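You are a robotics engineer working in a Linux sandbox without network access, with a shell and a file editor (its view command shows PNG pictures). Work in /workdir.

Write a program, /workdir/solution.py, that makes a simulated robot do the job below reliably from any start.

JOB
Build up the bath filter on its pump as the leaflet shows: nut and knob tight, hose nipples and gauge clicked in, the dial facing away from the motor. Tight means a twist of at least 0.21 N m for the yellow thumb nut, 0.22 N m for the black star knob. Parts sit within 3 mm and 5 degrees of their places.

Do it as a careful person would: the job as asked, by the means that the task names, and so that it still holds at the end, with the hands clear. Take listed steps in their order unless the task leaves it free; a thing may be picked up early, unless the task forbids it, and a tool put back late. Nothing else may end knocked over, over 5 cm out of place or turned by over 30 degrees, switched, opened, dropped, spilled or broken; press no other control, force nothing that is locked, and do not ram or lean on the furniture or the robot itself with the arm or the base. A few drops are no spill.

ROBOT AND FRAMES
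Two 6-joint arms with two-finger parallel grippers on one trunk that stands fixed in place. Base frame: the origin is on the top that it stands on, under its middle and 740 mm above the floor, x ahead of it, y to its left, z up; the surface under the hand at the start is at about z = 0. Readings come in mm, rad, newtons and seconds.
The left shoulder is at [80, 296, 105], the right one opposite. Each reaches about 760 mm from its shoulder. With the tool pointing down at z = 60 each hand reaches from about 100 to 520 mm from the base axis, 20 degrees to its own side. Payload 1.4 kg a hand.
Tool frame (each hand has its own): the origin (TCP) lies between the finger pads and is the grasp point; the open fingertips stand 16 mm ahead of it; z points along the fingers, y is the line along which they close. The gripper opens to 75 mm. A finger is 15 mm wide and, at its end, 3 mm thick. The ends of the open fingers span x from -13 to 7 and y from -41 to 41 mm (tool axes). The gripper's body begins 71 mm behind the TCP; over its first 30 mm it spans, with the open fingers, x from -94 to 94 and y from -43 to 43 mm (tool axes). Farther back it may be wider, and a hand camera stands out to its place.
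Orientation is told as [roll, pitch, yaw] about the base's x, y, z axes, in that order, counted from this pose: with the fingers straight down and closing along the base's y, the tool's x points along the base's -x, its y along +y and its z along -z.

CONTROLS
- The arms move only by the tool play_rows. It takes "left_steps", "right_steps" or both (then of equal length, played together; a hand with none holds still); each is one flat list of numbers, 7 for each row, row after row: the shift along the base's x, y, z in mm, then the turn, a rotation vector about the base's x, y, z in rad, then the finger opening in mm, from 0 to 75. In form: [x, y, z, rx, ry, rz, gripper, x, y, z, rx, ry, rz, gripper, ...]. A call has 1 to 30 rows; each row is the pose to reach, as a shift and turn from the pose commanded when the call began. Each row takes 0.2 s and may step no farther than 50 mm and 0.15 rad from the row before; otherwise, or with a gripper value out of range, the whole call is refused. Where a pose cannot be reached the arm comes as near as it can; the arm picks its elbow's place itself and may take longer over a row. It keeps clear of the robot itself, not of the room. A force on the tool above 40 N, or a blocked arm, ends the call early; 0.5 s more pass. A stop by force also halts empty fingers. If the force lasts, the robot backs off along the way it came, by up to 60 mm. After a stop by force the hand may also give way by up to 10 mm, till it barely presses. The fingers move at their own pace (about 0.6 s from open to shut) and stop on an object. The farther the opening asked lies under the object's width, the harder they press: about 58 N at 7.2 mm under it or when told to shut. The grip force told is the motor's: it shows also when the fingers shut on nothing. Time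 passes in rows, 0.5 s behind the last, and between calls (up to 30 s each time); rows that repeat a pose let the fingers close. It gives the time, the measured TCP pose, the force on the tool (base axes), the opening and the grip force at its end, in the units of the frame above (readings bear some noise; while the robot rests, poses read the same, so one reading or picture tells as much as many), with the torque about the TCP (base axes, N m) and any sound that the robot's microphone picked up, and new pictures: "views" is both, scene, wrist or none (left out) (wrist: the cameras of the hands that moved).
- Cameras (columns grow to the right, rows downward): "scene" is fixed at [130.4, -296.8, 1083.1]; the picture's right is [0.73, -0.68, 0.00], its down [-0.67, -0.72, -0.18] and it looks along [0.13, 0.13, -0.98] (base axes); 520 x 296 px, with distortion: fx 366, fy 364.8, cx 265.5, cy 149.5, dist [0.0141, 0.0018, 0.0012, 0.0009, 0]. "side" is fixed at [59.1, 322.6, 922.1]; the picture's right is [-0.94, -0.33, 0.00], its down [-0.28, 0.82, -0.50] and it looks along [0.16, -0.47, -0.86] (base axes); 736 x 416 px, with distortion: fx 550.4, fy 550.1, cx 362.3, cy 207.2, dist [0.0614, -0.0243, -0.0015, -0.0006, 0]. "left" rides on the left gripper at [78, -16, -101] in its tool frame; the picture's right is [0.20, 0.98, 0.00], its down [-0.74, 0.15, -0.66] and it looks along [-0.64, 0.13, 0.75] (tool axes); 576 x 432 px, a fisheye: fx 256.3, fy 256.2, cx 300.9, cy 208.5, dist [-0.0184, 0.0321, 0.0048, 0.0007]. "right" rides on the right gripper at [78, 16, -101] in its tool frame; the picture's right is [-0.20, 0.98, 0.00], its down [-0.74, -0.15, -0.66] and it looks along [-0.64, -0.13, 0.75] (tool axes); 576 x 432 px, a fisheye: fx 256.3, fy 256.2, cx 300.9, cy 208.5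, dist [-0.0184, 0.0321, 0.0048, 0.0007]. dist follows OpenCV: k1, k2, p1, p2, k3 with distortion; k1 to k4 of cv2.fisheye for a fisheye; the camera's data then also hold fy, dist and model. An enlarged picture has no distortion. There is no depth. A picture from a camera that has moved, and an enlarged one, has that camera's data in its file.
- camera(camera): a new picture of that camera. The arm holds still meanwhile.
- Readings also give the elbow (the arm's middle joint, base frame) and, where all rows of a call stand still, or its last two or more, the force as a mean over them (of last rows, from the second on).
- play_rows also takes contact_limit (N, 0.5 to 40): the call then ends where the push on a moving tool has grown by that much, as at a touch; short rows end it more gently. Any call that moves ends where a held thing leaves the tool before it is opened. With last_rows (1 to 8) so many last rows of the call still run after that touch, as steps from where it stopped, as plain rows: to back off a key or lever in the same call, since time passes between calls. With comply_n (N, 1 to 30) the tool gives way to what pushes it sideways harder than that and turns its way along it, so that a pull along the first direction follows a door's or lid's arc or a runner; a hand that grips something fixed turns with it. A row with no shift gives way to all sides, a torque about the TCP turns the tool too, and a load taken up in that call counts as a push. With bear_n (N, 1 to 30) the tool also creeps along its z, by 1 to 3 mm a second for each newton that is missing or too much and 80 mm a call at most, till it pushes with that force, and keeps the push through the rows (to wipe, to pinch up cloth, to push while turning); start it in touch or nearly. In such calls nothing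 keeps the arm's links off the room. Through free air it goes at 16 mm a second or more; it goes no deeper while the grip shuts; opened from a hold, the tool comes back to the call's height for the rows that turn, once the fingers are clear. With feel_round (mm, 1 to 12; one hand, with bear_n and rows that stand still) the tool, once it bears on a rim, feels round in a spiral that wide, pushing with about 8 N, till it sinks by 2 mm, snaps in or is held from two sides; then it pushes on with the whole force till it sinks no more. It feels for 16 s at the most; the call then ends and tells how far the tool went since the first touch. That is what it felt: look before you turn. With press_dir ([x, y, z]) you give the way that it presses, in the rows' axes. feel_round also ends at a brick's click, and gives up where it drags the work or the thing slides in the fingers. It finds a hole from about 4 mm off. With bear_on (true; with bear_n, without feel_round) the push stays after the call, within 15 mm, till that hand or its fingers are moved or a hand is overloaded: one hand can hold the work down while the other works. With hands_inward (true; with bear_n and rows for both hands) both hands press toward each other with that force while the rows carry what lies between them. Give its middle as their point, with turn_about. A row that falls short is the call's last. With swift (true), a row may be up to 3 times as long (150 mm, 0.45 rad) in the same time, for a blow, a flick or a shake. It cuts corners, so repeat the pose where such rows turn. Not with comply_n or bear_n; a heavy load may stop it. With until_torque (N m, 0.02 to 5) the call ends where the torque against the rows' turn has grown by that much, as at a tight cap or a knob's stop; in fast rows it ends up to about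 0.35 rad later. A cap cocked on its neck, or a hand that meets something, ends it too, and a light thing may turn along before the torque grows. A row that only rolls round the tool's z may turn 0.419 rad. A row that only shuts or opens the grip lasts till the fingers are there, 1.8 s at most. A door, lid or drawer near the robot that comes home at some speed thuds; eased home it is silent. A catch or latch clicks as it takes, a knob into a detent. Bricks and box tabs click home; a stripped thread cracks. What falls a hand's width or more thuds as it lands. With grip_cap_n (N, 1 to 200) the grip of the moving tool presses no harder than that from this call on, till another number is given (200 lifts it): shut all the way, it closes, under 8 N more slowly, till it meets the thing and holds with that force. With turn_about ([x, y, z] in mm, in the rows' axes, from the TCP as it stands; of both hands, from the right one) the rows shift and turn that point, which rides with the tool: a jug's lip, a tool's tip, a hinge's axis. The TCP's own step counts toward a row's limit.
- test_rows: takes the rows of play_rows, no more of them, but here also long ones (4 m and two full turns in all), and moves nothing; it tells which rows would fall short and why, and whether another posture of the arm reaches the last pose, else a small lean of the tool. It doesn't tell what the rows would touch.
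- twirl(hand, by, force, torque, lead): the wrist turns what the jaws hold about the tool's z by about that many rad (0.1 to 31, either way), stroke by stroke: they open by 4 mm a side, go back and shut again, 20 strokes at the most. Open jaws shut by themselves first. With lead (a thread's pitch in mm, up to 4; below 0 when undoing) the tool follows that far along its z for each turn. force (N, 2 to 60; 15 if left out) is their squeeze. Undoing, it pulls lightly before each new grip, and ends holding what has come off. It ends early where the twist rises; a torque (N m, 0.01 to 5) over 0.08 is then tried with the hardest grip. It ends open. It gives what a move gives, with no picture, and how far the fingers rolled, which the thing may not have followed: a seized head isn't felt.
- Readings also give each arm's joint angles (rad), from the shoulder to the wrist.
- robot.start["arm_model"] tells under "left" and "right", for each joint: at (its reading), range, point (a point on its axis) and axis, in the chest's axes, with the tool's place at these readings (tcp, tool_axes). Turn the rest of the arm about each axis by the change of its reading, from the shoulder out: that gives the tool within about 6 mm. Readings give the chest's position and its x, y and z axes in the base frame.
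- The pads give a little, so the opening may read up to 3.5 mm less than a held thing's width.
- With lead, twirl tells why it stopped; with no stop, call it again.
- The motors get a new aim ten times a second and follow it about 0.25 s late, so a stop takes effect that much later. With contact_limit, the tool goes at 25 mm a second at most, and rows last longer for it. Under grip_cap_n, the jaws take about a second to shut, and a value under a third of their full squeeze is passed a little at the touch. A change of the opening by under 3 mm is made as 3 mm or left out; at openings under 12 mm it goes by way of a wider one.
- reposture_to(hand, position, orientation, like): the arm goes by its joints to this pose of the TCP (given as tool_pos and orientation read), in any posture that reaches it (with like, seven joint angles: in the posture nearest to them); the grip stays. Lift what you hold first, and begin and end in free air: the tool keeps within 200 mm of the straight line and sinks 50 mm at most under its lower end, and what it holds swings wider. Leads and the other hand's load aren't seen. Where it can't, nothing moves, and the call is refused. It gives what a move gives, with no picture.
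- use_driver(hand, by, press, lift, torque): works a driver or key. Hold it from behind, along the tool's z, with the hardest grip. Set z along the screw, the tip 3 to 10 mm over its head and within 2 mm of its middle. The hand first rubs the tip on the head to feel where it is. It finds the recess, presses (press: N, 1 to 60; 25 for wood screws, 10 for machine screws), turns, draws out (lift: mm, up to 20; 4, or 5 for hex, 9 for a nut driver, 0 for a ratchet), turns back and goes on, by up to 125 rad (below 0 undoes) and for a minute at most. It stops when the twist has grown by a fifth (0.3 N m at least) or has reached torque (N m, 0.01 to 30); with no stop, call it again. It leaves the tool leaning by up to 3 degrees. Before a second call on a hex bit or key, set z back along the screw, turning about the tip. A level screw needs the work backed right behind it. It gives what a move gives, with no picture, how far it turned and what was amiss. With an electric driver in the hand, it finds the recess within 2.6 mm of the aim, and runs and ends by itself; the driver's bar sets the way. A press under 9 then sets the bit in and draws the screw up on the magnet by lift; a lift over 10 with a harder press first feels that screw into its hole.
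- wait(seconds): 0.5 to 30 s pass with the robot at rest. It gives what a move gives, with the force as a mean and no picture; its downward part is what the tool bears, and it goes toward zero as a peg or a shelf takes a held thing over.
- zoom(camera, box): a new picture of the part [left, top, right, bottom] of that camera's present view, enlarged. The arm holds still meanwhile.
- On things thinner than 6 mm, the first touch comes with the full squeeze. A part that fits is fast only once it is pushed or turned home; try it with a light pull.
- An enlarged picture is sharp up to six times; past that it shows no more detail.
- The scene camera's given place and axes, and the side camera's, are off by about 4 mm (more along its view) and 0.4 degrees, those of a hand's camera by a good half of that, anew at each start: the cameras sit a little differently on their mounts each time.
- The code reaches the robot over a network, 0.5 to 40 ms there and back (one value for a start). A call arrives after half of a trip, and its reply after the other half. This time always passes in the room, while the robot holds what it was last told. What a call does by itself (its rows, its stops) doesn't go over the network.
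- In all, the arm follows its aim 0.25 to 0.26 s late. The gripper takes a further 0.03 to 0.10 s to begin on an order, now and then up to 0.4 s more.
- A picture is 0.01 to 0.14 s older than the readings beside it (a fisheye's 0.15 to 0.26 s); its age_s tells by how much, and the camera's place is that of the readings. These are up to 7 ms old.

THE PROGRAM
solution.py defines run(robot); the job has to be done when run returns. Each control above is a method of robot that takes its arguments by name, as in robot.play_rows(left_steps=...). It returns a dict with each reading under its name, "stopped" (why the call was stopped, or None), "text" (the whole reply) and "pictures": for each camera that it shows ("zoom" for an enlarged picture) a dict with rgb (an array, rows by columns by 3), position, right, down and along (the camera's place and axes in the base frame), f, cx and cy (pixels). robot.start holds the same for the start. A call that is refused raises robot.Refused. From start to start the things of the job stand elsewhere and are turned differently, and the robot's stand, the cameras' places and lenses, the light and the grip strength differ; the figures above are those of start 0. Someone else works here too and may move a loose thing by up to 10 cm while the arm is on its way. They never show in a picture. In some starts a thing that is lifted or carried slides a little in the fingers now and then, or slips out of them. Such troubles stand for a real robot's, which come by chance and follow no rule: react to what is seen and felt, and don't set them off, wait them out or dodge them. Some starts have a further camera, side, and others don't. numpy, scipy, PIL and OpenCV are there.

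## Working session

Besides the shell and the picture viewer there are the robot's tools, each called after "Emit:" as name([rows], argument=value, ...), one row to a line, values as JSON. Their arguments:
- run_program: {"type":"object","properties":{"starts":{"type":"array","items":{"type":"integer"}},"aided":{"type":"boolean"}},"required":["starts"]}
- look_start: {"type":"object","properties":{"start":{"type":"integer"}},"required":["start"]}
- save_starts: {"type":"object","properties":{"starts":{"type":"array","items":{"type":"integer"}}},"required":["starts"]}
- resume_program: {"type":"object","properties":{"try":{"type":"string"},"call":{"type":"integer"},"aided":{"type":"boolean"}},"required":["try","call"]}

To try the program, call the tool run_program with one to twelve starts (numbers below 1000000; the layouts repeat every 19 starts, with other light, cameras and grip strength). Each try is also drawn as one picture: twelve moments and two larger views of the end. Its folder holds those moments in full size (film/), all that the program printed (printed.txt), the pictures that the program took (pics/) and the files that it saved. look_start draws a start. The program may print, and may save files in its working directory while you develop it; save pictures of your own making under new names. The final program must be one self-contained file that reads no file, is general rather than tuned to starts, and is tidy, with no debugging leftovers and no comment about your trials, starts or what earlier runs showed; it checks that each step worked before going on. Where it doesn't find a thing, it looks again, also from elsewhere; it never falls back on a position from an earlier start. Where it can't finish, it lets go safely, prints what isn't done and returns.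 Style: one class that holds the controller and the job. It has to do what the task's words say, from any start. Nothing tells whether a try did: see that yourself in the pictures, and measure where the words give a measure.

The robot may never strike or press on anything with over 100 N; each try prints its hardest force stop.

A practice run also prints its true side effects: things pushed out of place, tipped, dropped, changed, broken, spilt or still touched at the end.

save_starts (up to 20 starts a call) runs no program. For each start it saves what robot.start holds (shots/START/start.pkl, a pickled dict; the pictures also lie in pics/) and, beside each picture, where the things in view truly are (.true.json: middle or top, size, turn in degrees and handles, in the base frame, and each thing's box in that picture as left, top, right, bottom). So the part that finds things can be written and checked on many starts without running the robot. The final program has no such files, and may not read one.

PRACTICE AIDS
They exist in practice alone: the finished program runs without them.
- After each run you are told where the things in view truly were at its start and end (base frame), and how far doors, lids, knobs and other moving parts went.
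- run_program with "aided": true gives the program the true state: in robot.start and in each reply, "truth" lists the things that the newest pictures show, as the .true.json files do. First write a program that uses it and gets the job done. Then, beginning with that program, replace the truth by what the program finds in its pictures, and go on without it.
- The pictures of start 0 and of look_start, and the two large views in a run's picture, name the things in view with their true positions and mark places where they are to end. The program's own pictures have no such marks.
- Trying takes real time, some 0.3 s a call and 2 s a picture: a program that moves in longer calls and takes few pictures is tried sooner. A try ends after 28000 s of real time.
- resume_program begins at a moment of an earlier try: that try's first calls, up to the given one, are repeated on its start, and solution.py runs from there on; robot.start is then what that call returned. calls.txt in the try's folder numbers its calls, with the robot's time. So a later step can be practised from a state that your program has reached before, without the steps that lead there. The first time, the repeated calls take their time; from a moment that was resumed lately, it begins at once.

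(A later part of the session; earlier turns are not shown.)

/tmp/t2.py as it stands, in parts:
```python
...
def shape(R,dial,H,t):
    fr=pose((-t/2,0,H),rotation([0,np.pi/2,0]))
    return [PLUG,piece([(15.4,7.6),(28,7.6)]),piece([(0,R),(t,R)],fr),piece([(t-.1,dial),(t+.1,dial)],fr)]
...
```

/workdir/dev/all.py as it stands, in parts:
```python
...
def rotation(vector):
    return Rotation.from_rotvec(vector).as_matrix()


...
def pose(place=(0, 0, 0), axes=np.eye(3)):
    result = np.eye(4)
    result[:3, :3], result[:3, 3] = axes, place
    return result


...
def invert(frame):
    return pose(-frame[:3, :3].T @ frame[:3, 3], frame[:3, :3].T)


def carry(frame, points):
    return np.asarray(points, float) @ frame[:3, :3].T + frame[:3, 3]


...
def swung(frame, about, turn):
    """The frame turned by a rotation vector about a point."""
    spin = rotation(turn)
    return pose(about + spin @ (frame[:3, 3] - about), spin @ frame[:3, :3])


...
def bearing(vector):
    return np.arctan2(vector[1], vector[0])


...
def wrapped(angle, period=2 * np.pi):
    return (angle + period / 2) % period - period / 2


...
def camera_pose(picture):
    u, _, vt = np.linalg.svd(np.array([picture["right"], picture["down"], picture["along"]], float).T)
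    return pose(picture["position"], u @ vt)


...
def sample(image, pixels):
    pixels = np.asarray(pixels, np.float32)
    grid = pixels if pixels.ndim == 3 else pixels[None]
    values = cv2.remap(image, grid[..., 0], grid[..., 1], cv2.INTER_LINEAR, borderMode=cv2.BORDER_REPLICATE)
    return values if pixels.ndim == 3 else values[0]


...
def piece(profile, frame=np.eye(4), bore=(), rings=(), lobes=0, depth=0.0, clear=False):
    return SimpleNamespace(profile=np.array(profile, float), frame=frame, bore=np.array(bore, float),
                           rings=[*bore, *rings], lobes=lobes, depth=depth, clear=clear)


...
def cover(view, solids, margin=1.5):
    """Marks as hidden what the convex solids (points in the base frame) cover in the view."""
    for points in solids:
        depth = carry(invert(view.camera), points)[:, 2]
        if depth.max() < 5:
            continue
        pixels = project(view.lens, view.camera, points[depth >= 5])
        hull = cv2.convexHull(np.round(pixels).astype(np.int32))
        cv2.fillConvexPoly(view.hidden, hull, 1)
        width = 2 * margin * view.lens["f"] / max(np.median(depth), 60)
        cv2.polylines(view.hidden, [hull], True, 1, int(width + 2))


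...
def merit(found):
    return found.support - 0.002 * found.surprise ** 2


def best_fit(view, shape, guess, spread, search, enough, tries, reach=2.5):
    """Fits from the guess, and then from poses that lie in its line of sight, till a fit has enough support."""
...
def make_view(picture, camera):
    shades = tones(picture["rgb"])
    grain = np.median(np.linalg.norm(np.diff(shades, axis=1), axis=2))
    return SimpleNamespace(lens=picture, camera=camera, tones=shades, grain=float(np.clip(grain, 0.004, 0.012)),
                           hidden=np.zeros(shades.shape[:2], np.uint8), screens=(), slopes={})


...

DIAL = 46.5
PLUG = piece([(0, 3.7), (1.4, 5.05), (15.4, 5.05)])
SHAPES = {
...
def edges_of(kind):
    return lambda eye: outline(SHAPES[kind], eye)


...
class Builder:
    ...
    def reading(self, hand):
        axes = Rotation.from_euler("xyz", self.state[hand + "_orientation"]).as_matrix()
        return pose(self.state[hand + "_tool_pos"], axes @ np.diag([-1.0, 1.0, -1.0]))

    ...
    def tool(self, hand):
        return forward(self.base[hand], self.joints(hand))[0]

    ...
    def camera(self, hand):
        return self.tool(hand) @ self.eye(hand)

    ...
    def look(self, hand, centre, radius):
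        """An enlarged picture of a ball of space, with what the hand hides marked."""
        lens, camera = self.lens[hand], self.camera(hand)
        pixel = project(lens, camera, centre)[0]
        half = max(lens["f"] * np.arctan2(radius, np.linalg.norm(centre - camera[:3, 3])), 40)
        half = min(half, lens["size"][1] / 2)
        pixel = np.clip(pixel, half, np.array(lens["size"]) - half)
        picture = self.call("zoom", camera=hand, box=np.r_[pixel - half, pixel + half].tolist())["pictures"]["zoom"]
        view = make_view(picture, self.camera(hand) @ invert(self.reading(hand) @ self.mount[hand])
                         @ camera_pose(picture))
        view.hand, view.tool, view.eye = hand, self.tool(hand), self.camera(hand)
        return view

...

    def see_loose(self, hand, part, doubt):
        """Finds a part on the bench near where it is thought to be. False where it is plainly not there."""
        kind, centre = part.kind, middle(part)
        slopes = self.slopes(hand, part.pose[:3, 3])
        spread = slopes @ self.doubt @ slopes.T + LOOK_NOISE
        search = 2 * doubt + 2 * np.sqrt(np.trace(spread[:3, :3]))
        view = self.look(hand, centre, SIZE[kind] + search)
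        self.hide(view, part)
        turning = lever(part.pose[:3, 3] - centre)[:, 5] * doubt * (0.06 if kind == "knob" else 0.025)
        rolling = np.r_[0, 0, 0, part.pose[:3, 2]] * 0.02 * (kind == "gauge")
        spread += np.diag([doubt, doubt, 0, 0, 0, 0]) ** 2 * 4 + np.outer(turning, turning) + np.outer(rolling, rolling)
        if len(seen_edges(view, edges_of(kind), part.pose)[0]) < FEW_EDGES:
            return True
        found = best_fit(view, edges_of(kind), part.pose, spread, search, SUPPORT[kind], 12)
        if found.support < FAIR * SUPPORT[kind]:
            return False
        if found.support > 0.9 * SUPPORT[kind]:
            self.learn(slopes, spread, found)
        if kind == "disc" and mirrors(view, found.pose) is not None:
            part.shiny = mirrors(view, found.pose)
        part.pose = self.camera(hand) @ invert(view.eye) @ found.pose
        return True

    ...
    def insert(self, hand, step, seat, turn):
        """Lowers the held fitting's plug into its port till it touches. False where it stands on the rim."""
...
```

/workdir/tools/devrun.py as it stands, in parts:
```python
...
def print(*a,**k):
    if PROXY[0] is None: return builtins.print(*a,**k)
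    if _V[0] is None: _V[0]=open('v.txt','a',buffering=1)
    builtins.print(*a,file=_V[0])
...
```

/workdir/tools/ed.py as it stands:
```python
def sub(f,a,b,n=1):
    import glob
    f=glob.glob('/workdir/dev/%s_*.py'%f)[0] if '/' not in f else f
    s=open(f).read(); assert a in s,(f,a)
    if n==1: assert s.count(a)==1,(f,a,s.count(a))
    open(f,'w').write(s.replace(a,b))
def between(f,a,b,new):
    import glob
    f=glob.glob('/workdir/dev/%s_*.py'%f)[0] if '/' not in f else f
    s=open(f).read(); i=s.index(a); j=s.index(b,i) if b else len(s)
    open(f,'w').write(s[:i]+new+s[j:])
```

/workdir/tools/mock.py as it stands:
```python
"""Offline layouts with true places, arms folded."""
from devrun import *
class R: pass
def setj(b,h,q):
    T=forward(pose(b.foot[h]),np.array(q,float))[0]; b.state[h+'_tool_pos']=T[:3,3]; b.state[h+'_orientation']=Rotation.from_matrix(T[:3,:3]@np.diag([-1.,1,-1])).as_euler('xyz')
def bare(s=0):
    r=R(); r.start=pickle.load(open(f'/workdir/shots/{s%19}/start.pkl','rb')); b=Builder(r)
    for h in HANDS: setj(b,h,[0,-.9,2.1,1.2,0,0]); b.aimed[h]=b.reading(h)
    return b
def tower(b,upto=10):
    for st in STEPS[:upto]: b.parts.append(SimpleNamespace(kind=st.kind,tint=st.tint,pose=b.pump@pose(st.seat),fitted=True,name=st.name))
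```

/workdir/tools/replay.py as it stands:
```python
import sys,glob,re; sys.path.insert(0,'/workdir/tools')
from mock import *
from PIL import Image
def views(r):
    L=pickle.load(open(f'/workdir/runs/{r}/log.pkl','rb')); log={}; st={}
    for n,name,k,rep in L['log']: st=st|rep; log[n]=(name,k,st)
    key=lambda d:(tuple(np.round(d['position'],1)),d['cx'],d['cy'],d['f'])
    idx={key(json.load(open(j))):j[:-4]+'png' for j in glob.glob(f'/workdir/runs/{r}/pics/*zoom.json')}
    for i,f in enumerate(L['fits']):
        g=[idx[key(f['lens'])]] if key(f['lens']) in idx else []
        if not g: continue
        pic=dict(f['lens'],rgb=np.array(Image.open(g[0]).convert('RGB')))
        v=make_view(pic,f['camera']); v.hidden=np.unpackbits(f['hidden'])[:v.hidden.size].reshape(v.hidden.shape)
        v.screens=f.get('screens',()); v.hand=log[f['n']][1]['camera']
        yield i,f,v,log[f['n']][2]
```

View /workdir/view/a.png

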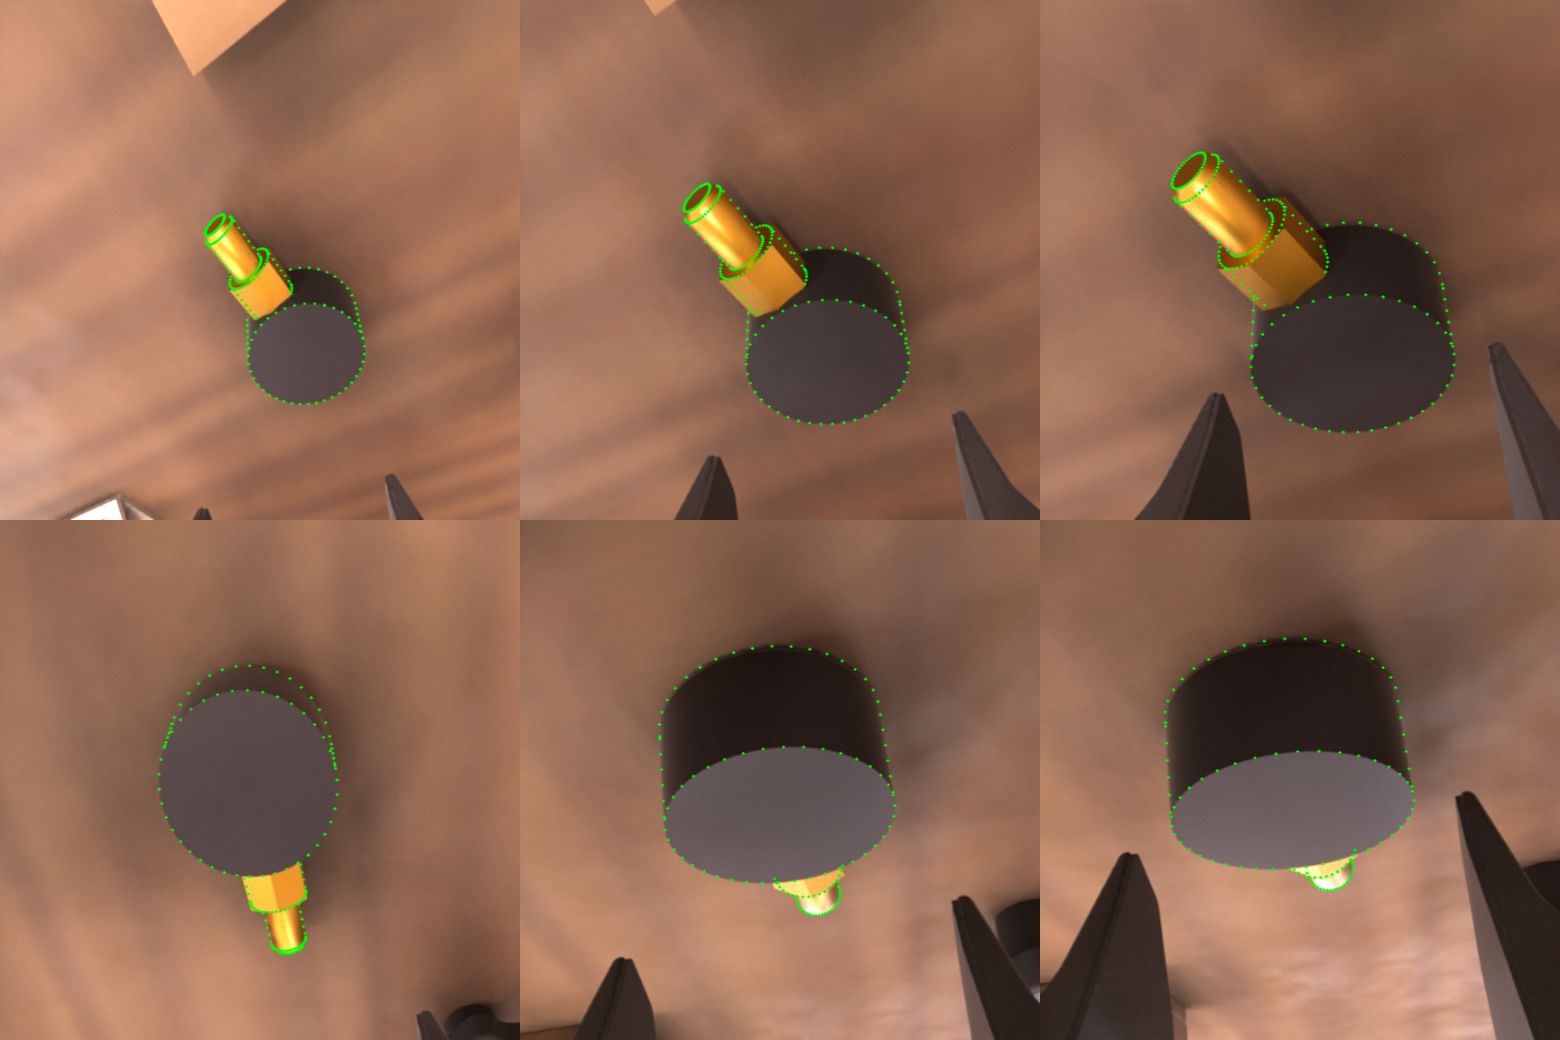

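```bash
cd /workdir; export OMP_NUM_THREADS=1 OPENBLAS_NUM_THREADS=1; cp -r dev tools/dev_027; grep -n "view\.eye\|15\.4\|19\.4\|33\.4\|9\.7\b" dev/p*.py | cut -c1-170; cat dev/p4b_find.py dev/p7_survey.py
```

```text
dev/p3_shapes.py:6:PLUG = piece([(0, 3.7), (1.4, 5.05), (15.4, 5.05)])
dev/p3_shapes.py:13:    "nipple": [PLUG, piece([(15.4, 9.7), (29.4, 9.7)]), piece([(29.4, 4.6), (34, 4.6)]),
dev/p3_shapes.py:16:    "gauge": [PLUG, piece([(15.4, 7.6), (28, 7.6)]),
dev/p4_kinds.py:6:MIDDLE = {"disc": 4, "nut": 7, "sleeve": 40, "lid": 7, "knob": 20, "nipple": 27, "gauge": 33.4}
dev/p4_kinds.py:8:HEIGHT = {"disc": 8, "nut": 14, "sleeve": 80, "lid": 14, "knob": 29, "nipple": 19.4, "gauge": 20}
dev/p4_kinds.py:18:LOOSE = {"disc": 1.5, "nut": 9.7, "sleeve": 0.5, "lid": 1.5, "knob": 7.6, "nipple": 6, "gauge": 6}
dev/p4_kinds.py:142:         leaflet_step("gauge", "gauge", "dark", *PORTS["gauge"], DECK - 15.4),
dev/p4_kinds.py:143:         leaflet_step("blue nipple", "nipple", "blue", *PORTS["blue nipple"], DECK - 15.4),
dev/p4_kinds.py:144:         leaflet_step("red nipple", "nipple", "red", *PORTS["red nipple"], DECK - 15.4)]
dev/p4b_find.py:79:    wall = np.interp(along, (15, 16, 29, 30), (5, 9.7, 9.7, 5.4))
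dev/p5_builder.py:301:        view.hand, view.tool, view.eye = hand, self.tool(hand), self.camera(hand)
dev/p5_builder.py:370:        return self.camera(hand) @ invert(view.eye) @ found.pose
dev/p5_builder.py:392:        part.pose = self.camera(hand) @ invert(view.eye) @ found.pose


# Finding things in a view straight down

def colour_maps(view):
    """How well each pixel has each of the parts' colours, judged against the bench's own colour."""
    near = project(view.lens, view.camera, [(x, y, 0) for x in range(60, 480, 12) for y in range(-480, 400, 12)])
    near = near[within(view.hidden, near) & (sample(view.hidden, near) == 0)]
    seen = sample(view.tones, near)
    view.bench = np.median(seen[seen[:, 1] >= np.percentile(seen[:, 1], 40)], 0)
    light, warm, green = np.moveaxis(view.tones - view.bench, -1, 0).astype(np.float32)

    def over(value, soft):
        return np.clip(0.5 + value / soft, 0, 1)

    grey = over(-warm - 0.12, 0.12) * over(warm + 0.62, 0.15)
    return {"red": over(-green - 0.17, 0.15), "yellow": over(green - 0.1, 0.1), "blue": over(-warm - 0.68, 0.3),
            "light": grey * over(light + 0.12, 0.2), "dark": grey * over(0.1 - light, 0.2), "clear": 1 + 0 * light}


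def edge_maps(view):
    """The doubled direction of the edge at each pixel, as two maps that fade where there is none."""
    dy, dx = np.gradient(view.tones, axis=(0, 1))
    xx, xy, yy = (dx * dx).sum(2), (dx * dy).sum(2), (dy * dy).sum(2)
    weight = (view.hidden == 0) / (xx + yy + 0.02 ** 2)
    return np.float32((xx - yy) * weight), np.float32(2 * xy * weight)


def gathered(view, image, points, weights):
    """At each pixel, the weighted mean of an image over points that are laid round it."""
    eye = view.camera[:3, 3]
    offsets = points[:, :2] * (1, -1) * view.lens["f"] / (eye[2] - points[:, 2:3])
    half = int(np.abs(offsets).max()) + 3
    kernel = np.zeros((2 * half + 1,) * 2, np.float32)
    np.add.at(kernel, tuple(np.round(offsets[:, ::-1] + half).astype(int).T), weights / len(points))
    return cv2.filter2D(np.float32(image), -1, kernel, borderType=cv2.BORDER_CONSTANT)


def edge_score(view, maps, edges):
    doubled = -2 * np.arctan2(edges[:, 4], edges[:, 3]) + np.pi
    return gathered(view, maps[0], edges, np.cos(doubled)) + gathered(view, maps[1], edges, np.sin(doubled))


def find_pump(view):
    """The pump's pose from its two rings and its deck's edges, or None."""
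    colours = colour_maps(view)
    decal = np.vstack([ring(UP * DECK, radius, 24) for radius in (8, 11, 2.5, 16)])
    scores = (gathered(view, colours[name], decal, np.repeat([2, 2, -1, -3], 24)) for name in ("red", "blue"))
    reds, blues = ([unproject(view, pixel, DECK) for pixel in peaks(score, 0.35, 8)] for score in scores)
    guesses = [flat_pose(*(red + blue)[:2] / 2, 0, bearing(red - blue)) @ pose((0, -60, 0))
               for red in reds for blue in blues if abs(np.linalg.norm(red - blue) - 42) < 6]
    fits = [fit(view, lambda eye: DECK_EDGES, guess, np.diag([4, 4, 0.1, 1e-3, 1e-3, 0.07]) ** 2, reach=7)
            for guess in guesses]
    best = max(fits, key=lambda each: each.support, default=None)
    return flat_pose(*best.pose[:2, 3], 0, bearing(best.pose[:3, 0])) if best and best.support > 0.45 else None


def find_leaflet(view, pump):
    """The leaflet's pose from the lower edge of its sheet, which stands behind the pump, or None."""
    paper = np.clip((view.tones[..., 0] - view.bench[0] - 0.25) / 0.15, -1, 1) * (view.hidden == 0)
    bands = ((line((4, -208, 0), (4, 208, 0), 100), 1), (line((-5, -208, 0), (-5, 208, 0), 100), -1),
             (line((4, 214, 0), (4, 270, 0), 25), -1), (line((4, -214, 0), (4, -270, 0), 25), -1))
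    points, weights = np.vstack([band for band, _ in bands]), np.hstack([[sign] * len(band) for band, sign in bands])
    window = np.zeros_like(view.hidden)
    corners = carry(pump, [(110, -250, 0), (290, -250, 0), (290, 250, 0), (110, 250, 0)])
    cv2.fillConvexPoly(window, project(view.lens, view.camera, corners).astype(np.int32), 1)
    best, frame = 0.3, None
    for yaw in bearing(pump[:3, 0]) + np.arange(-20, 20.1, 1.25) * DEG:
        score = gathered(view, paper, carry(flat_pose(0, 0, 0, yaw), points[:, :3]), weights) * window
        if score.max() > best:
            best = score.max()
            frame = flat_pose(*unproject(view, np.unravel_index(score.argmax(), score.shape)[::-1], 0), yaw)
    return frame


def lying_pose(view, colour, kind, place):
    """How well and in which pose a fitting's outline (a gauge's stem) fits the colour round a place."""
    along = np.arange(2, 53, 2.5)
    wall = np.interp(along, (15, 16, 29, 30), (5, 9.7, 9.7, 5.4))
    rows = [(0 * along, side * (wall + more), along, weight + 0 * along)
            for side in (-1, 1) for more, weight in ((-2.5, 2), (2.5, -2))]
    marks = np.vstack([np.transpose(row) for row in rows] + [[(0, y, z, -4) for y in (-3, 0, 3) for z in (-3, 57)]])
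    span = np.arange(-6, 7.0)
    if kind == "gauge":
        marks, span = np.array([(0, y, z, 1) for y in (-3, 3) for z in range(3, 24, 2)], float), np.zeros(1)
    shifts = np.stack(np.meshgrid(span, span), -1).reshape(-1, 2)
    frames = [resting(kind, *(place + heading(yaw) * (ANCHOR[kind] - MIDDLE[kind]))[:2], yaw)
              for yaw in np.arange(0, 360, 5) * DEG]
    scores = np.array([sample(colour, shifts[:, None] + project(view.lens, view.camera, carry(frame, marks[:, :3])))
                       @ marks[:, 3] / len(marks) for frame in frames])
    turn, shift = np.unravel_index(ndimage.gaussian_filter1d(scores, 1.5, 0, mode="wrap").argmax(), scores.shape)
    return scores[turn, shift], shifted(frames[turn], np.r_[shifts[shift] * (1, -1), 0] * PLAN_STEP)


def sleeve_pose(view, pixel):
    """How well and where the sleeve fits a ring that is either its top or its foot."""
    spread = np.diag([4, 4, 0.1, 1e-3, 1e-3, 1e-3]) ** 2
    found = max((fit(view, edges_of("sleeve"), resting("sleeve", *unproject(view, pixel, height)[:2]), spread)
                 for height in (0, HEIGHT["sleeve"])), key=lambda each: each.support)
    return found.support, found.pose


def find_parts(view, barred):
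    """Things on the bench that look like parts, the likeliest first; none with its middle on a barred pixel."""
    colours, maps, found = colour_maps(view), edge_maps(view), []
    for kind, (rims, radii, tints) in FACES.items():
        top = HEIGHT[kind] * (0.6 if kind == "nipple" else 1)
        face = np.vstack([ring(UP * top, radius, 16)[:, :3] for radius in radii])
        edges = [ring(UP * top, radius, int(4 * radius)) for radius in rims]
        shape = edge_score(view, maps, np.vstack(edges)) if edges else 1.0
        for tint in tints:
            scores = shape * gathered(view, colours[tint], face, 1) * (barred == 0)
            for pixel in peaks(scores + 1e-3 * cv2.blur(scores, (9, 9)), 0.3, 8, 8):
                place, score = unproject(view, pixel, top) * (1, 1, 0), scores[pixel[1], pixel[0]]
                frame = pose(place)
                if kind in FITTINGS:
                    match, frame = lying_pose(view, colours["yellow" if kind == "gauge" else tint], kind, place)
                    score *= 1.2 * match
                elif kind == "sleeve":
                    match, frame = sleeve_pose(view, pixel)
                    score = (score + match) / 2
                tone = np.median(sample(view.tones, project(view.lens, view.camera, face + place)), 0) - view.bench
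                found.append(SimpleNamespace(kind=kind, tint=tint, pose=frame, pixel=pixel, tone=tone, score=score,
                                             fitted=False, shiny=False))
    kept = []
    for each in sorted(found, key=lambda each: -each.score):
        if all(np.linalg.norm(each.pixel - other.pixel) > 16 and apart(each, other) > 20 for other in kept):
            kept.append(each)
    return kept


def mirrors(view, frame):
    """Whether a light disc's side takes on the bench's colour, as steel does; None where the side is hidden."""
    eye = view.camera[:3, 3]
    ways = np.array([heading(bearing(eye - frame[:3, 3]) + turn) for turn in np.linspace(-0.8, 0.8, 15)])
    warmth = []
    for radius, height in ((23, 4), (16, 8), (29, 0)):
        points = frame[:3, 3] + radius * ways + height * UP
        pixels = project(view.lens, view.camera, points)
        shown = within(view.hidden, pixels) & (sample(view.hidden, pixels) == 0) & ~blocked(view.screens, eye, points)
        if shown.sum() < 6:
            return None
        warmth.append(np.median(sample(view.tones, pixels[shown])[:, 1]))
    side, top, bench = warmth
    return bench - side < 0.43 * (bench - top)


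# Seen from above: the radii of a part's round edges, those at which its colour shows, and its colours

FACES = {"disc": ((22.8, 6.8), (11, 18), ("blue", "light", "dark")), "nut": ((15.6, 6.6), (9, 13), ("yellow",)),
         "lid": ((29, 5), (12, 23), ("light",)), "knob": ((17,), (3, 11), ("dark",)),
         "sleeve": ((26.3, 30.3), (10,), ("clear",)), "nipple": ((), (3, 7), ("red", "blue")),
         "gauge": ((20,), (3, 13), ("dark",))}
ANCHOR = {"nipple": 22.4, "gauge": DIAL}

    # Surveying the bench

    def fold(self, hand):
        rest = forward(self.base[hand], RESTING)[0]
        miss = step_between(self.tool(hand), rest)
        if np.linalg.norm(miss[:3]) > 25 or np.linalg.norm(miss[3:]) > 0.15:
            self.travel(hand, rest)

    def stretch(self, hand, swings, reach, lean):
        """Reaches out high over the bench, at the first of the swings (away from the other arm) that is clear."""
        for swing in np.sign(self.foot[hand][1]) * np.array(swings):
            tool = pose(self.foot[hand] + reach * heading(swing) + 225 * UP, tool_axes(swing, lean * DEG))
            cost = self.easiest(hand, [[tool]], self.probes(hand, OPEN), self.solids(hand))[0]
            if cost < 8 and self.try_travel(hand, tool, OPEN):
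                return True
        return False

    def rise(self, hand):
        """Takes the hand up and back from where it starts, before anything is known of the bench."""
        tool = self.tool(hand)
        out = unit((tool[:3, 3] - self.foot[hand]) * (1, 1, 0))
        self.play(hand, [swung(shifted(tool, 70 * UP - 25 * out), tool[:3, 3] + 70 * UP, 0.3 * np.cross(out, UP))])
        self.fold(hand)

    def overview(self):
        """Enlarged pictures from the fixed camera that together show the bench within the arms' reach."""
        lens = self.lens["scene"]
        whole = np.array(lens["size"], float)
        spots = np.array([(x, y, 0) for x in range(-180, 830, 40) for y in range(-1000, 1001, 40)], float)
        spots = spots[np.min([np.linalg.norm(spots - foot, axis=1) for foot in self.foot.values()], 0) < 730]
        pixels = project(lens, camera_pose(lens), spots)
        low, high = np.clip(pixels.min(0), 0, whole), np.clip(pixels.max(0), 0, whole)
        tile = whole * min(1.25 * lens["f"] / lens["position"][2], 0.5)
        counts = np.ceil((high - low) / (0.93 * tile)).astype(int)
        shots = []
        for left in np.linspace(low[0], high[0] - tile[0], counts[0]):
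            for top in np.linspace(low[1], high[1] - tile[1], counts[1]):
                box = np.clip([(left, top), (left, top) + tile], 0, whole)
                if ((pixels > box[0]) & (pixels < box[1])).all(1).any():
                    picture = self.call("zoom", camera="scene", box=box.ravel().tolist())["pictures"]["zoom"]
                    shots.append((picture, self.scene_error @ camera_pose(picture)))
        return plan_view(shots, (-200, -900), (850, 900))

    def barred(self, view):
        """Where no loose part can be seen in a view straight down."""
        marks = SimpleNamespace(lens=view.lens, camera=view.camera, hidden=np.ones_like(view.hidden))
        corners = project(view.lens, view.camera, carry(self.pump, BENCH))
        cv2.fillConvexPoly(marks.hidden, corners.astype(np.int32), 0)
        solids = pump_solids(self.pump)[:2] + bench_solids(self.pump)[3:] + stand_solids(self.foot)
        solids += [] if self.leaflet is None else leaflet_solids(self.leaflet)
        solids += [solid for part in self.parts if part.fitted for solid in shape_solids(part.kind, part.pose)]
        cover(marks, [solid_corners(solid) for solid in solids], 0)
        for hand in HANDS:
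            tool, points, _ = forward(self.base[hand], self.joints(hand))
            probes = self.probes(hand, OPEN)
            links = np.vstack([link_probes(points), np.r_[points[1], 50], np.r_[points[2], 62]])
            for *centre, radius in np.vstack([links, np.c_[carry(tool, probes[:, :3]), probes[:, 3]]]):
                depth = view.camera[2, 3] - centre[2]
                if depth > radius + 20:
                    pixel = project(view.lens, view.camera, centre)[0].astype(int)
                    cv2.circle(marks.hidden, tuple(pixel), int(max(radius, 6) * view.lens["f"] / depth), 1, -1)
        return marks.hidden | view.hidden

    def loose(self):
        return [part for part in self.parts if not part.fitted and not any(part is load for load in self.load.values())]

    def note(self, view):
        """Takes in what a view straight down shows of the pump, the leaflet and the loose parts."""
        colours = colour_maps(view)
        if self.pump is None:
            self.pump = find_pump(view)
            if self.pump is None:
                return
        if self.leaflet is None:
            self.leaflet = find_leaflet(view, self.pump)
        barred = self.barred(view)
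        room = cv2.distanceTransform(1 - barred, cv2.DIST_L2, 3) * PLAN_STEP
        bare = np.float32((1 - np.max([colours[tint] for tint in colours if tint != "clear"], 0)) * (barred == 0))
        self.bare |= sample(cv2.blur(bare, (41, 41)), project(view.lens, view.camera, SPOTS)) > 0.85
        seen, loose = find_parts(view, barred), self.loose()
        for part in seen:
            part.score *= 0.7 ** sum(part.kind == other.kind and apart(part, other) < 15 for other in self.refuted)
        for part in loose:
            pixel = project(view.lens, view.camera, middle(part))
            gone = sample(room, pixel)[0] > SIZE[part.kind] and sample(cv2.blur(bare, (15, 15)), pixel)[0] > 0.7
            if not gone and not any(other.score > SURE and apart(part, other) < 25 for other in seen):
                seen.append(part)
        self.parts = [part for part in self.parts if not any(part is other for other in loose)]
        for part in sorted(seen, key=lambda part: -part.score):
            needed = any((step.kind, step.tint) == (part.kind, part.tint) and self.candidates(step)[1]
                         for step in self.steps)
            if part.score > (0.4 if needed else SURE) and all(apart(part, other) > 20 for other in self.loose()):
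                self.parts.append(part)

    def candidates(self, step, least=0.0):
        """The likeliest parts with the look of this step's part, and how many more there should be."""
        look = step.kind, step.tint
        wanted = sum((each.kind, each.tint) == look for each in self.steps)
        alike = [part for part in self.loose() if (part.kind, part.tint) == look and part.score > least]
        alike = sorted(alike, key=lambda part: -part.score)[:wanted]
        return alike, wanted - len(alike)

    def views(self):
        """Views of the bench: four from the fixed camera with the arms out of its way in turn, then from the hands."""
        for hand in HANDS:
            self.fold(hand)
        yield self.overview()
        for inward in (None, *HANDS):
            for hand in sorted(HANDS, key=lambda each: each == inward):
                if not self.stretch(hand, (-1.0, -0.7, -0.4) if hand == inward else (1.1, 0.8, 0.5, 0.2, -0.1), 340, 30):
                    self.fold(hand)
            yield self.overview()
        for hand in HANDS:
            for swing in (0.0, -0.8, 0.8, -1.5, 1.5):
                self.use(hand)
                if self.stretch(hand, [swing], 250, 15):
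                    yield self.glance(hand)

    def glance(self, hand):
        """What a hand's camera sees of the bench, as a view straight down."""
        picture, camera = self.call("camera", camera=hand)["pictures"][hand], self.camera(hand)
        own = make_view(picture, camera)
        cover(own, [carry(self.tool(hand), hull) for hull in hand_hulls(self.width(hand))])
        view = plan_view([(picture, camera)], camera[:2, 3] - 400, camera[:2, 3] + 400)
        mask = plan_view([(picture | {"rgb": np.dstack([255 * own.hidden] * 3)}, camera)],
                         camera[:2, 3] - 400, camera[:2, 3] + 400)
        view.hidden |= mask.lens["rgb"][..., 0] > 0
        return view

    def survey(self):
        """Finds the pump, the leaflet and as many of the parts as the fixed camera can show."""
        self.note(self.overview())
        for hand in HANDS:
            self.rise(hand)
        for _, view in zip(range(4), self.views()):
            self.note(view)
            if self.pump is None:
                raise RuntimeError("the pump is not to be seen")
            if not any(self.candidates(step, SURE)[1] for step in self.steps):
                break

    def locate(self, step):
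        """The parts that may serve for a step, searched for where they aren't known for sure."""
        def known(least):
            alike, missing = self.candidates(step, least)
            return [] if missing and least and step.matt else alike

        misled = any(part.kind == step.kind for part in self.refuted)
        for count, view in enumerate(() if known(SURE) else self.views()):
            self.note(view)
            if known(SURE) or count >= 3 and not misled and not self.candidates(step)[1]:
                break
        alike = known(SURE) or known(0)
        if step.matt:
            alike = sorted((part for part in alike if not part.shiny), key=lambda part: -part.tone[2])[:1]
        if not alike:
            raise RuntimeError(f"the {step.name} is not to be seen")
        return alike

    def use(self, hand):
        """Folds the other arm away and, the first time, learns this arm's errors from looks at the pump."""
        self.fold(HANDS[hand == "left"])
        if hand in self.calibrated:
            return
        outward, looks = bearing(self.pump[:3, 3] - self.foot[hand]), 0
        options = [(back, lean, share) for back, lean in ((40, 25), (100, 30), (170, 38), (260, 45), (360, 50))
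                   for share in (1, 0.5, 0.2)]
        for turn in (0.2, -0.7, 1.1, -0.3, 0.6):
            runs = [[pose(self.pump[:3, 3] + 210 * UP - back * heading(outward + share * turn),
                          tool_axes(outward + share * turn, lean * DEG))] for back, lean, share in options]
            cost, best = self.easiest(hand, runs, self.probes(hand, OPEN), self.solids(hand),
                                      [back / 60 + 4 * (1 - share) for back, _, share in options])
            if cost < np.inf and looks < 3:
                self.travel(hand, runs[best][0], OPEN)
                if not looks:
                    self.see_fingers(hand)
                looks += self.see_pump(hand) is not None
        self.calibrated.add(hand)
```

```bash
cd /workdir; cat dev/p6_plan.py dev/p9_job.py; cat tools/ed.py
```

```text
    # Planning

    def plan_pick(self, hand, kind, frame, way, solids):
        """The cost and the turn about the vertical at which a part is easiest to see and take at a place."""
        turns = (0.0,) if kind in FITTINGS else TURNS
        runs = [[holding(frame, way.grip, turn, rise) for rise in (0, hover(kind))] for turn in turns]
        hidden = self.unseen(hand, [run[1] for run in runs], kind, frame, solids)
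        cost, best = self.easiest(hand, runs, self.probes(hand, way.gape), solids, 6 * hidden)
        return cost, turns[best]

    def plan_fit(self, hand, step, way, solids):
        """The cost and the turn about the vertical at which a part is easiest to bring to its seat."""
        lowest = max(76 - step.seat[2], 0) if step.kind == "disc" else 0
        turns = FINE_TURNS if step.kind in FITTINGS else TURNS
        runs = [[holding(self.pump @ pose(step.seat), way.grip, turn, rise) for rise in (lowest, entry(step) + 14)]
                for turn in turns]
        askew = np.abs(turns - np.pi) * (step.kind == "gauge")
        cost, best = self.easiest(hand, runs, self.probes(hand, way.gape), solids, askew)
        return cost, turns[best]

    def spots(self, part, centre):
        """Free places on the bench for a part, those near a point first."""
        solids = packed(stand_solids(self.foot) + bench_solids(self.pump)[1:] + pump_solids(self.pump)
                        + ([] if self.leaflet is None else leaflet_solids(self.leaflet))
                        + [solid for other in self.loose() if other is not part
                           for solid in shape_solids(other.kind, other.pose)])
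        room = np.array([gaps(solids, np.r_[place + 8 * UP, SIZE[part.kind]][None]).min() for place in SPOTS])
        on_bench = (np.abs(carry(invert(self.pump), SPOTS)[:, :2]) < (320, 540)).all(1)
        order = np.argsort(np.linalg.norm(SPOTS - centre, axis=1) - 3 * np.minimum(room, 45))
        return [SPOTS[k] for k in order if room[k] > 15 and on_bench[k] and self.bare[k]]

    def takes(self, part, frame, options):
        """The plans to take a part at a place, the cheapest first, from options of (cost, hand, grasp)."""
        solids, plans = {hand: self.solids(hand, part, folded=True) for hand in HANDS}, []
        for cost, hand, way in options:
            more, turn = self.plan_pick(hand, part.kind, frame, way, solids[hand])
            if more < np.inf:
                plans.append(SimpleNamespace(cost=cost + more, part=part, hand=hand, way=way, turn=turn, spot=None))
        return sorted(plans, key=lambda each: each.cost)

    def ferries(self, part, ways, onward, headings):
        """Plans to lay a part down at a place from which one of the `onward` options can take it."""
        picks = self.takes(part, levelled(part), [(3.0, hand, way) for hand in HANDS for way in ways])[:8]
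        solids, plans = {hand: self.solids(hand, part, folded=True) for hand in HANDS}, []
        foot = self.foot[min(onward, key=lambda each: each[0])[1]]
        reach = 520 if picks and picks[0].way.lean > 45 else 370
        for count, place in enumerate(self.spots(part, foot + reach * unit((middle(part) - foot) * (1, 1, 0)))[:50]):
            if not picks or count >= 6 and len(plans) >= 4:
                break
            for turn in headings if part.kind in FITTINGS else (0,):
                spot = resting(part.kind, *place[:2], bearing(place - foot) + turn * DEG)
                for then in self.takes(part, spot, onward)[:1]:
                    for pick in picks:
                        cost = self.plan_pick(pick.hand, part.kind, spot, pick.way, solids[pick.hand])[0]
                        if cost < np.inf:
                            plans.append(SimpleNamespace(**vars(pick) | {"cost": pick.cost + cost + then.cost,
                                                                         "spot": spot}))
        return plans

    def plan(self, step, parts):
        """Which part to take, and how; with a `spot` where it first has to be laid down anew."""
        kind = step.kind
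        fits = [(self.plan_fit(hand, step, way, self.solids(hand, folded=True))[0], hand, way)
                for hand in HANDS for way in TO_FIT[kind]]
        fits = [each for each in fits if each[0] < np.inf]
        if not fits:
            raise RuntimeError(f"no arm can get to the place of the {step.name}")
        least, fitter, _ = min(fits, key=lambda each: each[0])
        plans = [plan for part in parts for plan in self.takes(part, levelled(part), fits)]
        relay = [(least + 20, fitter, way) for way in TO_CARRY[kind][::2]]
        for enough, ways, onward, headings in ((10, TO_CARRY[kind], fits, (0, -35, 35, -70, 70)),
                                               (22, TO_FREE[kind], fits, (0, -35, 35, -70, 70)),
                                               (99, TO_CARRY[kind] + TO_FREE[kind], relay, range(0, 360, 30))):
            if not any(plan.cost < least + enough for plan in plans):
                plans += [plan for part in parts for plan in self.ferries(part, ways, onward, headings)]
        if not plans:
            raise RuntimeError(f"no hand can take the {step.name} where it lies")
        return min(plans, key=lambda each: each.cost)

    def plan_turn(self, step, part, wanted):
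        """How to take hold of a part that stands in its place, and how much of a wanted turn that allows."""
        seat, count = carry(self.pump, step.seat), round(abs(wanted) / (5 * DEG))
        yaws = bearing(part.pose[:3, 0]) + np.copysign(5 * DEG, wanted) * np.arange(72)
        shortfall = np.arange(count, -1, -1) * (1.0 if step.kind == "gauge" else 0.4)
        shortfall[:min(count, 3)] = np.inf
        plans = []
        for hand in HANDS:
            solids = self.solids(hand, part, folded=True)
            for rank, (width, tips, lean, starts) in enumerate(TO_TURN[step.kind]):
                by_rim, probes = starts == (0, 180), self.probes(hand, width + 10)
                if by_rim and count < 3:
                    continue
                runs = [[pinch(seat, seat[2] + tips + rise, yaw, lean * DEG) for rise in (0, 24)] for yaw in yaws]
                costs = np.array([self.easiest(hand, [run], probes, solids)[0] for run in runs])
                costs += 8 * self.unseen(hand, [run[1] for run in runs], step.kind, pose(seat), solids)
                for start in np.array(starts or range(0, 360, 5)) // 5:
                    along = np.maximum.accumulate(np.roll(costs, -start)[:count + 1]) + shortfall
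                    plans.append(SimpleNamespace(
                        cost=along.min() + 0.5 * rank + 2 * (hand not in self.calibrated), hand=hand,
                        width=width, tips=tips, lean=lean * DEG, yaw=yaws[start],
                        turn=wanted * along.argmin() / count if count else wanted,
                        last=along.argmin() == count and not by_rim))
        best = min(plans, key=lambda each: each.cost)
        if best.cost == np.inf:
            raise RuntimeError(f"no hand can get at the {step.name} in its place")
        return best

    # The job

    def recover(self):
        """Lays down what is held, gets the arms out of the way and looks the bench over anew."""
        for hand in HANDS:
            part = self.load[hand]
            if part is not None and not self.holds(hand):
                self.load[hand] = None
                self.parts = [other for other in self.parts if other is not part]
            if self.load[hand] is None and self.state[hand + "_finger_force"] > 3:
                self.grip(hand, self.width(hand) + 10)
            if self.tool(hand)[2, 3] < 200:
                self.play(hand, [shifted(self.tool(hand), 20 * UP)], pace=15)
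            if self.load[hand] is not None:
                self.lay_aside(hand)
            self.fold(hand)
        self.note(self.overview())

    def lay_aside(self, hand):
        part, solids = self.load[hand], self.solids(hand)
        part.grip = part.taken = part.way.grip
        for place in self.spots(part, self.foot[hand] + (340, 0, 0))[:60]:
            for turn in range(0, 360, 30) if part.kind in FITTINGS else (0,):
                spot = resting(part.kind, *place[:2], bearing(place - self.foot[hand]) + turn * DEG)
                if self.plan_pick(hand, part.kind, spot, part, solids)[0] < 8:
                    return self.put_down(hand, spot)
        raise RuntimeError(f"there is no place to lay the {part.kind} down")

    def do(self, step):
        """Does one step of the leaflet, anew where something goes wrong."""
        part = None
        for left in range(5, -1, -1):
            try:
                if left < 5:
                    self.recover()
                part = part or self.set_in(step)
                if step.kind in PITCH:
                    self.screw(step, part)
                elif step.kind in FITTINGS:
                    self.push_home(step, part)
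                return
            except (RuntimeError, self.robot.Refused) as trouble:
                print(f"{step.name}: {trouble}")
                if not left:
                    raise

    def build(self):
        try:
            self.survey()
            while self.steps:
                self.do(self.steps[0])
                self.steps.pop(0)
        except (RuntimeError, self.robot.Refused) as trouble:
            print(f"Not done: {', '.join(step.name for step in self.steps)} ({trouble})")
        for hand in HANDS:
            try:
                if self.load[hand] is not None:
                    self.lay_aside(hand)
                self.fold(hand)
            except (RuntimeError, self.robot.Refused) as trouble:
                print(f"The {hand} arm is not put away: {trouble}")


def run(robot):
    Builder(robot).build()
def sub(f,a,b,n=1):
    import glob
    f=glob.glob('/workdir/dev/%s_*.py'%f)[0] if '/' not in f else f
    s=open(f).read(); assert a in s,(f,a)
    if n==1: assert s.count(a)==1,(f,a,s.count(a))
    open(f,'w').write(s.replace(a,b))
def between(f,a,b,new):
    import glob
    f=glob.glob('/workdir/dev/%s_*.py'%f)[0] if '/' not in f else f
    s=open(f).read(); i=s.index(a); j=s.index(b,i) if b else len(s)
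    open(f,'w').write(s[:i]+new+s[j:])
```

```bash
cd /workdir; export OMP_NUM_THREADS=1 OPENBLAS_NUM_THREADS=1; python3 - <<'E'
import sys; sys.path.insert(0,'tools')
from ed import *
sub('p3','''DIAL = 46.5
PLUG = piece([(0, 3.7), (1.4, 5.05), (15.4, 5.05)])''','''DIAL = 46.3
PLUG_LENGTH = 15.1
PLUG = piece([(0, 3.75), (1.6, 5.0), (PLUG_LENGTH, 5.0)])''')
between('p3','    "nipple": [PLUG','}\n','''    "nipple": [PLUG, piece([(PLUG_LENGTH, 9.5), (29.2, 9.5)]), piece([(29.2, 4.85), (33.45, 4.85)]),
               piece([(33.45, 6.22), (40.5, 4.8)]), piece([(40.5, 6.22), (47.5, 4.8)]),
               piece([(47.5, 6.22), (54, 4.86)], rings=[(54, 3.48)])],
    "gauge": [PLUG, piece([(PLUG_LENGTH, 7.5), (27.7, 7.5)]),
              piece([(-9.9, 20), (9.9, 20)], pose(DIAL * UP, rotation([0, np.pi / 2, 0])), rings=[(9.9, 18)])],
''')
sub('p4','DECK - 15.4','DECK - PLUG_LENGTH',3)
sub('p4','"nipple": 19.4','"nipple": 19')
sub('p4b','(5, 9.7, 9.7, 5.4)','(5, 9.5, 9.5, 5.4)')
sub('p5','''        view = make_view(picture, self.camera(hand) @ invert(self.reading(hand) @ self.mount[hand])
                         @ camera_pose(picture))
        view.hand, view.tool, view.eye = hand, self.tool(hand), self.camera(hand)
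''','''        view = make_view(picture, self.camera(hand))
        view.hand, view.tool = hand, self.tool(hand)
''')
sub('p5','invert(view.eye)','invert(view.camera)',2)
sub('p5','''        found = best_fit(view, edges_of(kind), part.pose, spread, search, SUPPORT[kind], 12)
''','''        found = best_fit(view, edges_of(kind), part.pose, spread, search, SUPPORT[kind], 12)
        if kind == "gauge":
            # Its round case fits at any heading, so other headings are tried for its stem.
            for turn in np.array([-8, 8, -16, 16, -25, 25]) * DEG:
                guess = swung(part.pose, carry(part.pose, UP * DIAL), UP * turn)
                other = fit(view, edges_of(kind), guess, spread, search)
                found = other if merit(other) > merit(found) + 0.03 else found
''')
sub('p2','''    pixels = np.asarray(pixels, np.float32)
''','''    pixels = np.asarray(pixels, np.float32)
    if not pixels.size:
        return np.zeros(pixels.shape[:-1] + image.shape[2:], image.dtype)
''')
E
cat > tools/t_gauge.py <<'E'
import sys; sys.path.insert(0,'/workdir/tools')
from replay import *
for r in sys.argv[1:]:
    for i,f,v,st in views(r):
        if f['kind']=='gauge' and f['who']=='see_loose':
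            t=time.time(); found=best_fit(v,edges_of('gauge'),f['guess'],f['spread'],f['search'],.64,12); S=[]; f0=found
            for turn in np.array([-8,8,-16,16,-25,25])*DEG:
                o=fit(v,edges_of('gauge'),swung(f['guess'],carry(f['guess'],UP*DIAL),UP*turn),f['spread'],f['search']); S.append('%.2f/%.0f'%(merit(o),np.degrees(wrapped(bearing(o.pose[:3,2])-bearing(f0.pose[:3,2])))))
                found=o if merit(o)>merit(found)+.03 else found
            print(r[-2:],i,'old %.2f new %.2f'%(f['support'],f0.support),*S,'CHANGE %.0f'%np.degrees(wrapped(bearing(found.pose[:3,2])-bearing(f0.pose[:3,2]))) if found is not f0 else '','%.1fs'%(time.time()-t))
E
python3 tools/t_gauge.py 027_start22 026_start37 027_start36 027_start20 027_start37
```

```text
22 8 old 0.77 new 0.75 0.67/-13 0.75/0 0.63/-19 0.66/13 0.61/-27 0.64/21  0.7s
22 9 old 0.69 new 0.83 0.70/-6 0.70/9 0.63/-15 0.66/16 0.63/-24 0.63/25  0.6s
22 10 old 0.69 new 0.74 0.54/-7 0.53/9 0.51/-15 0.53/18 0.46/-23 0.49/27  0.5s
22 11 old 0.09 new 0.09 0.04/-8 0.05/8 0.03/-14 0.05/16 0.04/-23 0.05/25  1.4s
22 12 old 0.63 new 0.72 0.53/-5 0.54/10 0.45/-14 0.50/17 0.44/-24 0.46/27  0.6s
22 13 old 0.71 new 0.74 0.57/-9 0.59/8 0.59/-15 0.54/15 0.53/-24 0.50/24  0.6s
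22 14 old 0.72 new 0.78 0.56/-8 0.59/8 0.56/-16 0.52/15 0.55/-25 0.52/24  0.7s
22 15 old 0.56 new 0.58 0.57/-15 0.57/-2 0.49/-20 0.56/6 0.54/-30 0.51/13  1.3s
22 16 old 0.63 new 0.64 0.52/-9 0.59/10 0.53/-17 0.63/14 0.51/-26 0.49/24  0.7s
22 17 old 0.69 new 0.75 0.73/-7 0.69/10 0.72/-14 0.84/14 0.75/-23 0.56/26 CHANGE 14 0.5s
37 125 old 0.62 new 0.64 0.55/-4 0.53/13 0.54/-13 0.52/20 0.60/-21 0.50/29  0.7s
37 126 old 0.68 new 0.71 0.83/-6 0.71/9 0.79/-16 0.70/16 0.78/-23 0.63/27 CHANGE -6 0.5s
37 127 old 0.74 new 0.79 0.88/-6 0.79/7 0.79/-16 0.76/16 0.75/-27 0.70/26 CHANGE -6 0.5s
37 140 old 0.28 new 0.30 0.23/-4 0.24/9 0.22/-12 0.24/16 0.22/-20 0.22/28  1.3s
36 8 old 0.61 new 0.64 0.48/-6 0.50/5 0.49/-14 0.44/13 0.44/-26 0.40/27  1.6s
36 9 old 0.72 new 0.74 0.56/-8 0.55/6 0.52/-15 0.46/18 0.51/-26 0.41/26  0.9s
36 10 old 0.75 new 0.81 0.56/-7 0.52/8 0.57/-15 0.51/16 0.51/-26 0.44/26  0.8s
36 11 old 0.72 new 0.72 0.55/-7 0.59/8 0.60/-15 0.61/15 0.58/-27 0.56/25  0.6s
36 12 old 0.78 new 0.81 0.71/-9 0.68/7 0.69/-16 0.65/15 0.66/-26 0.63/25  0.5s
36 13 old 0.82 new 0.85 0.72/-9 0.73/10 0.72/-16 0.70/15 0.70/-24 0.67/23  0.5s
20 8 old 0.76 new 0.72 0.62/-12 0.63/3 0.60/-19 0.60/14 0.58/-27 0.63/22  0.6s
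20 9 old 0.76 new 0.77 0.64/-8 0.67/9 0.64/-15 0.67/16 0.62/-25 0.63/24  0.7s
20 10 old 0.77 new 0.78 0.65/-8 0.69/10 0.67/-14 0.66/15 0.74/-24 0.63/27  0.5s
20 11 old 0.78 new 0.73 0.74/-0 0.61/12 0.60/-13 0.61/18 0.60/-21 0.60/28  0.6s
20 12 old 0.68 new 0.80 0.72/-6 0.73/9 0.68/-14 0.70/14 0.66/-25 0.68/27  0.6s
20 13 old 0.75 new 0.89 0.74/-9 0.77/9 0.72/-14 0.74/15 0.67/-26 0.71/27  0.5s
20 14 old 0.76 new 0.69 0.59/-11 0.58/3 0.56/-17 0.58/13 0.57/-27 0.59/22  0.5s
20 15 old 0.70 new 0.81 0.72/-8 0.72/9 0.70/-14 0.70/16 0.65/-25 0.69/26  0.6s
20 16 old 0.77 new 0.91 0.75/-8 0.79/9 0.73/-14 0.76/17 0.70/-25 0.72/26  0.7s
37 8 old 0.71 new 0.67 0.72/-1 0.56/12 0.63/-15 0.57/17 0.64/-24 0.57/27 CHANGE -1 0.7s
37 9 old 0.71 new 0.78 0.66/-9 0.65/7 0.67/-15 0.62/16 0.67/-23 0.58/25  0.6s
37 10 old 0.80 new 0.88 0.77/-8 0.81/7 0.78/-16 0.76/16 0.78/-24 0.70/25  0.5s
```

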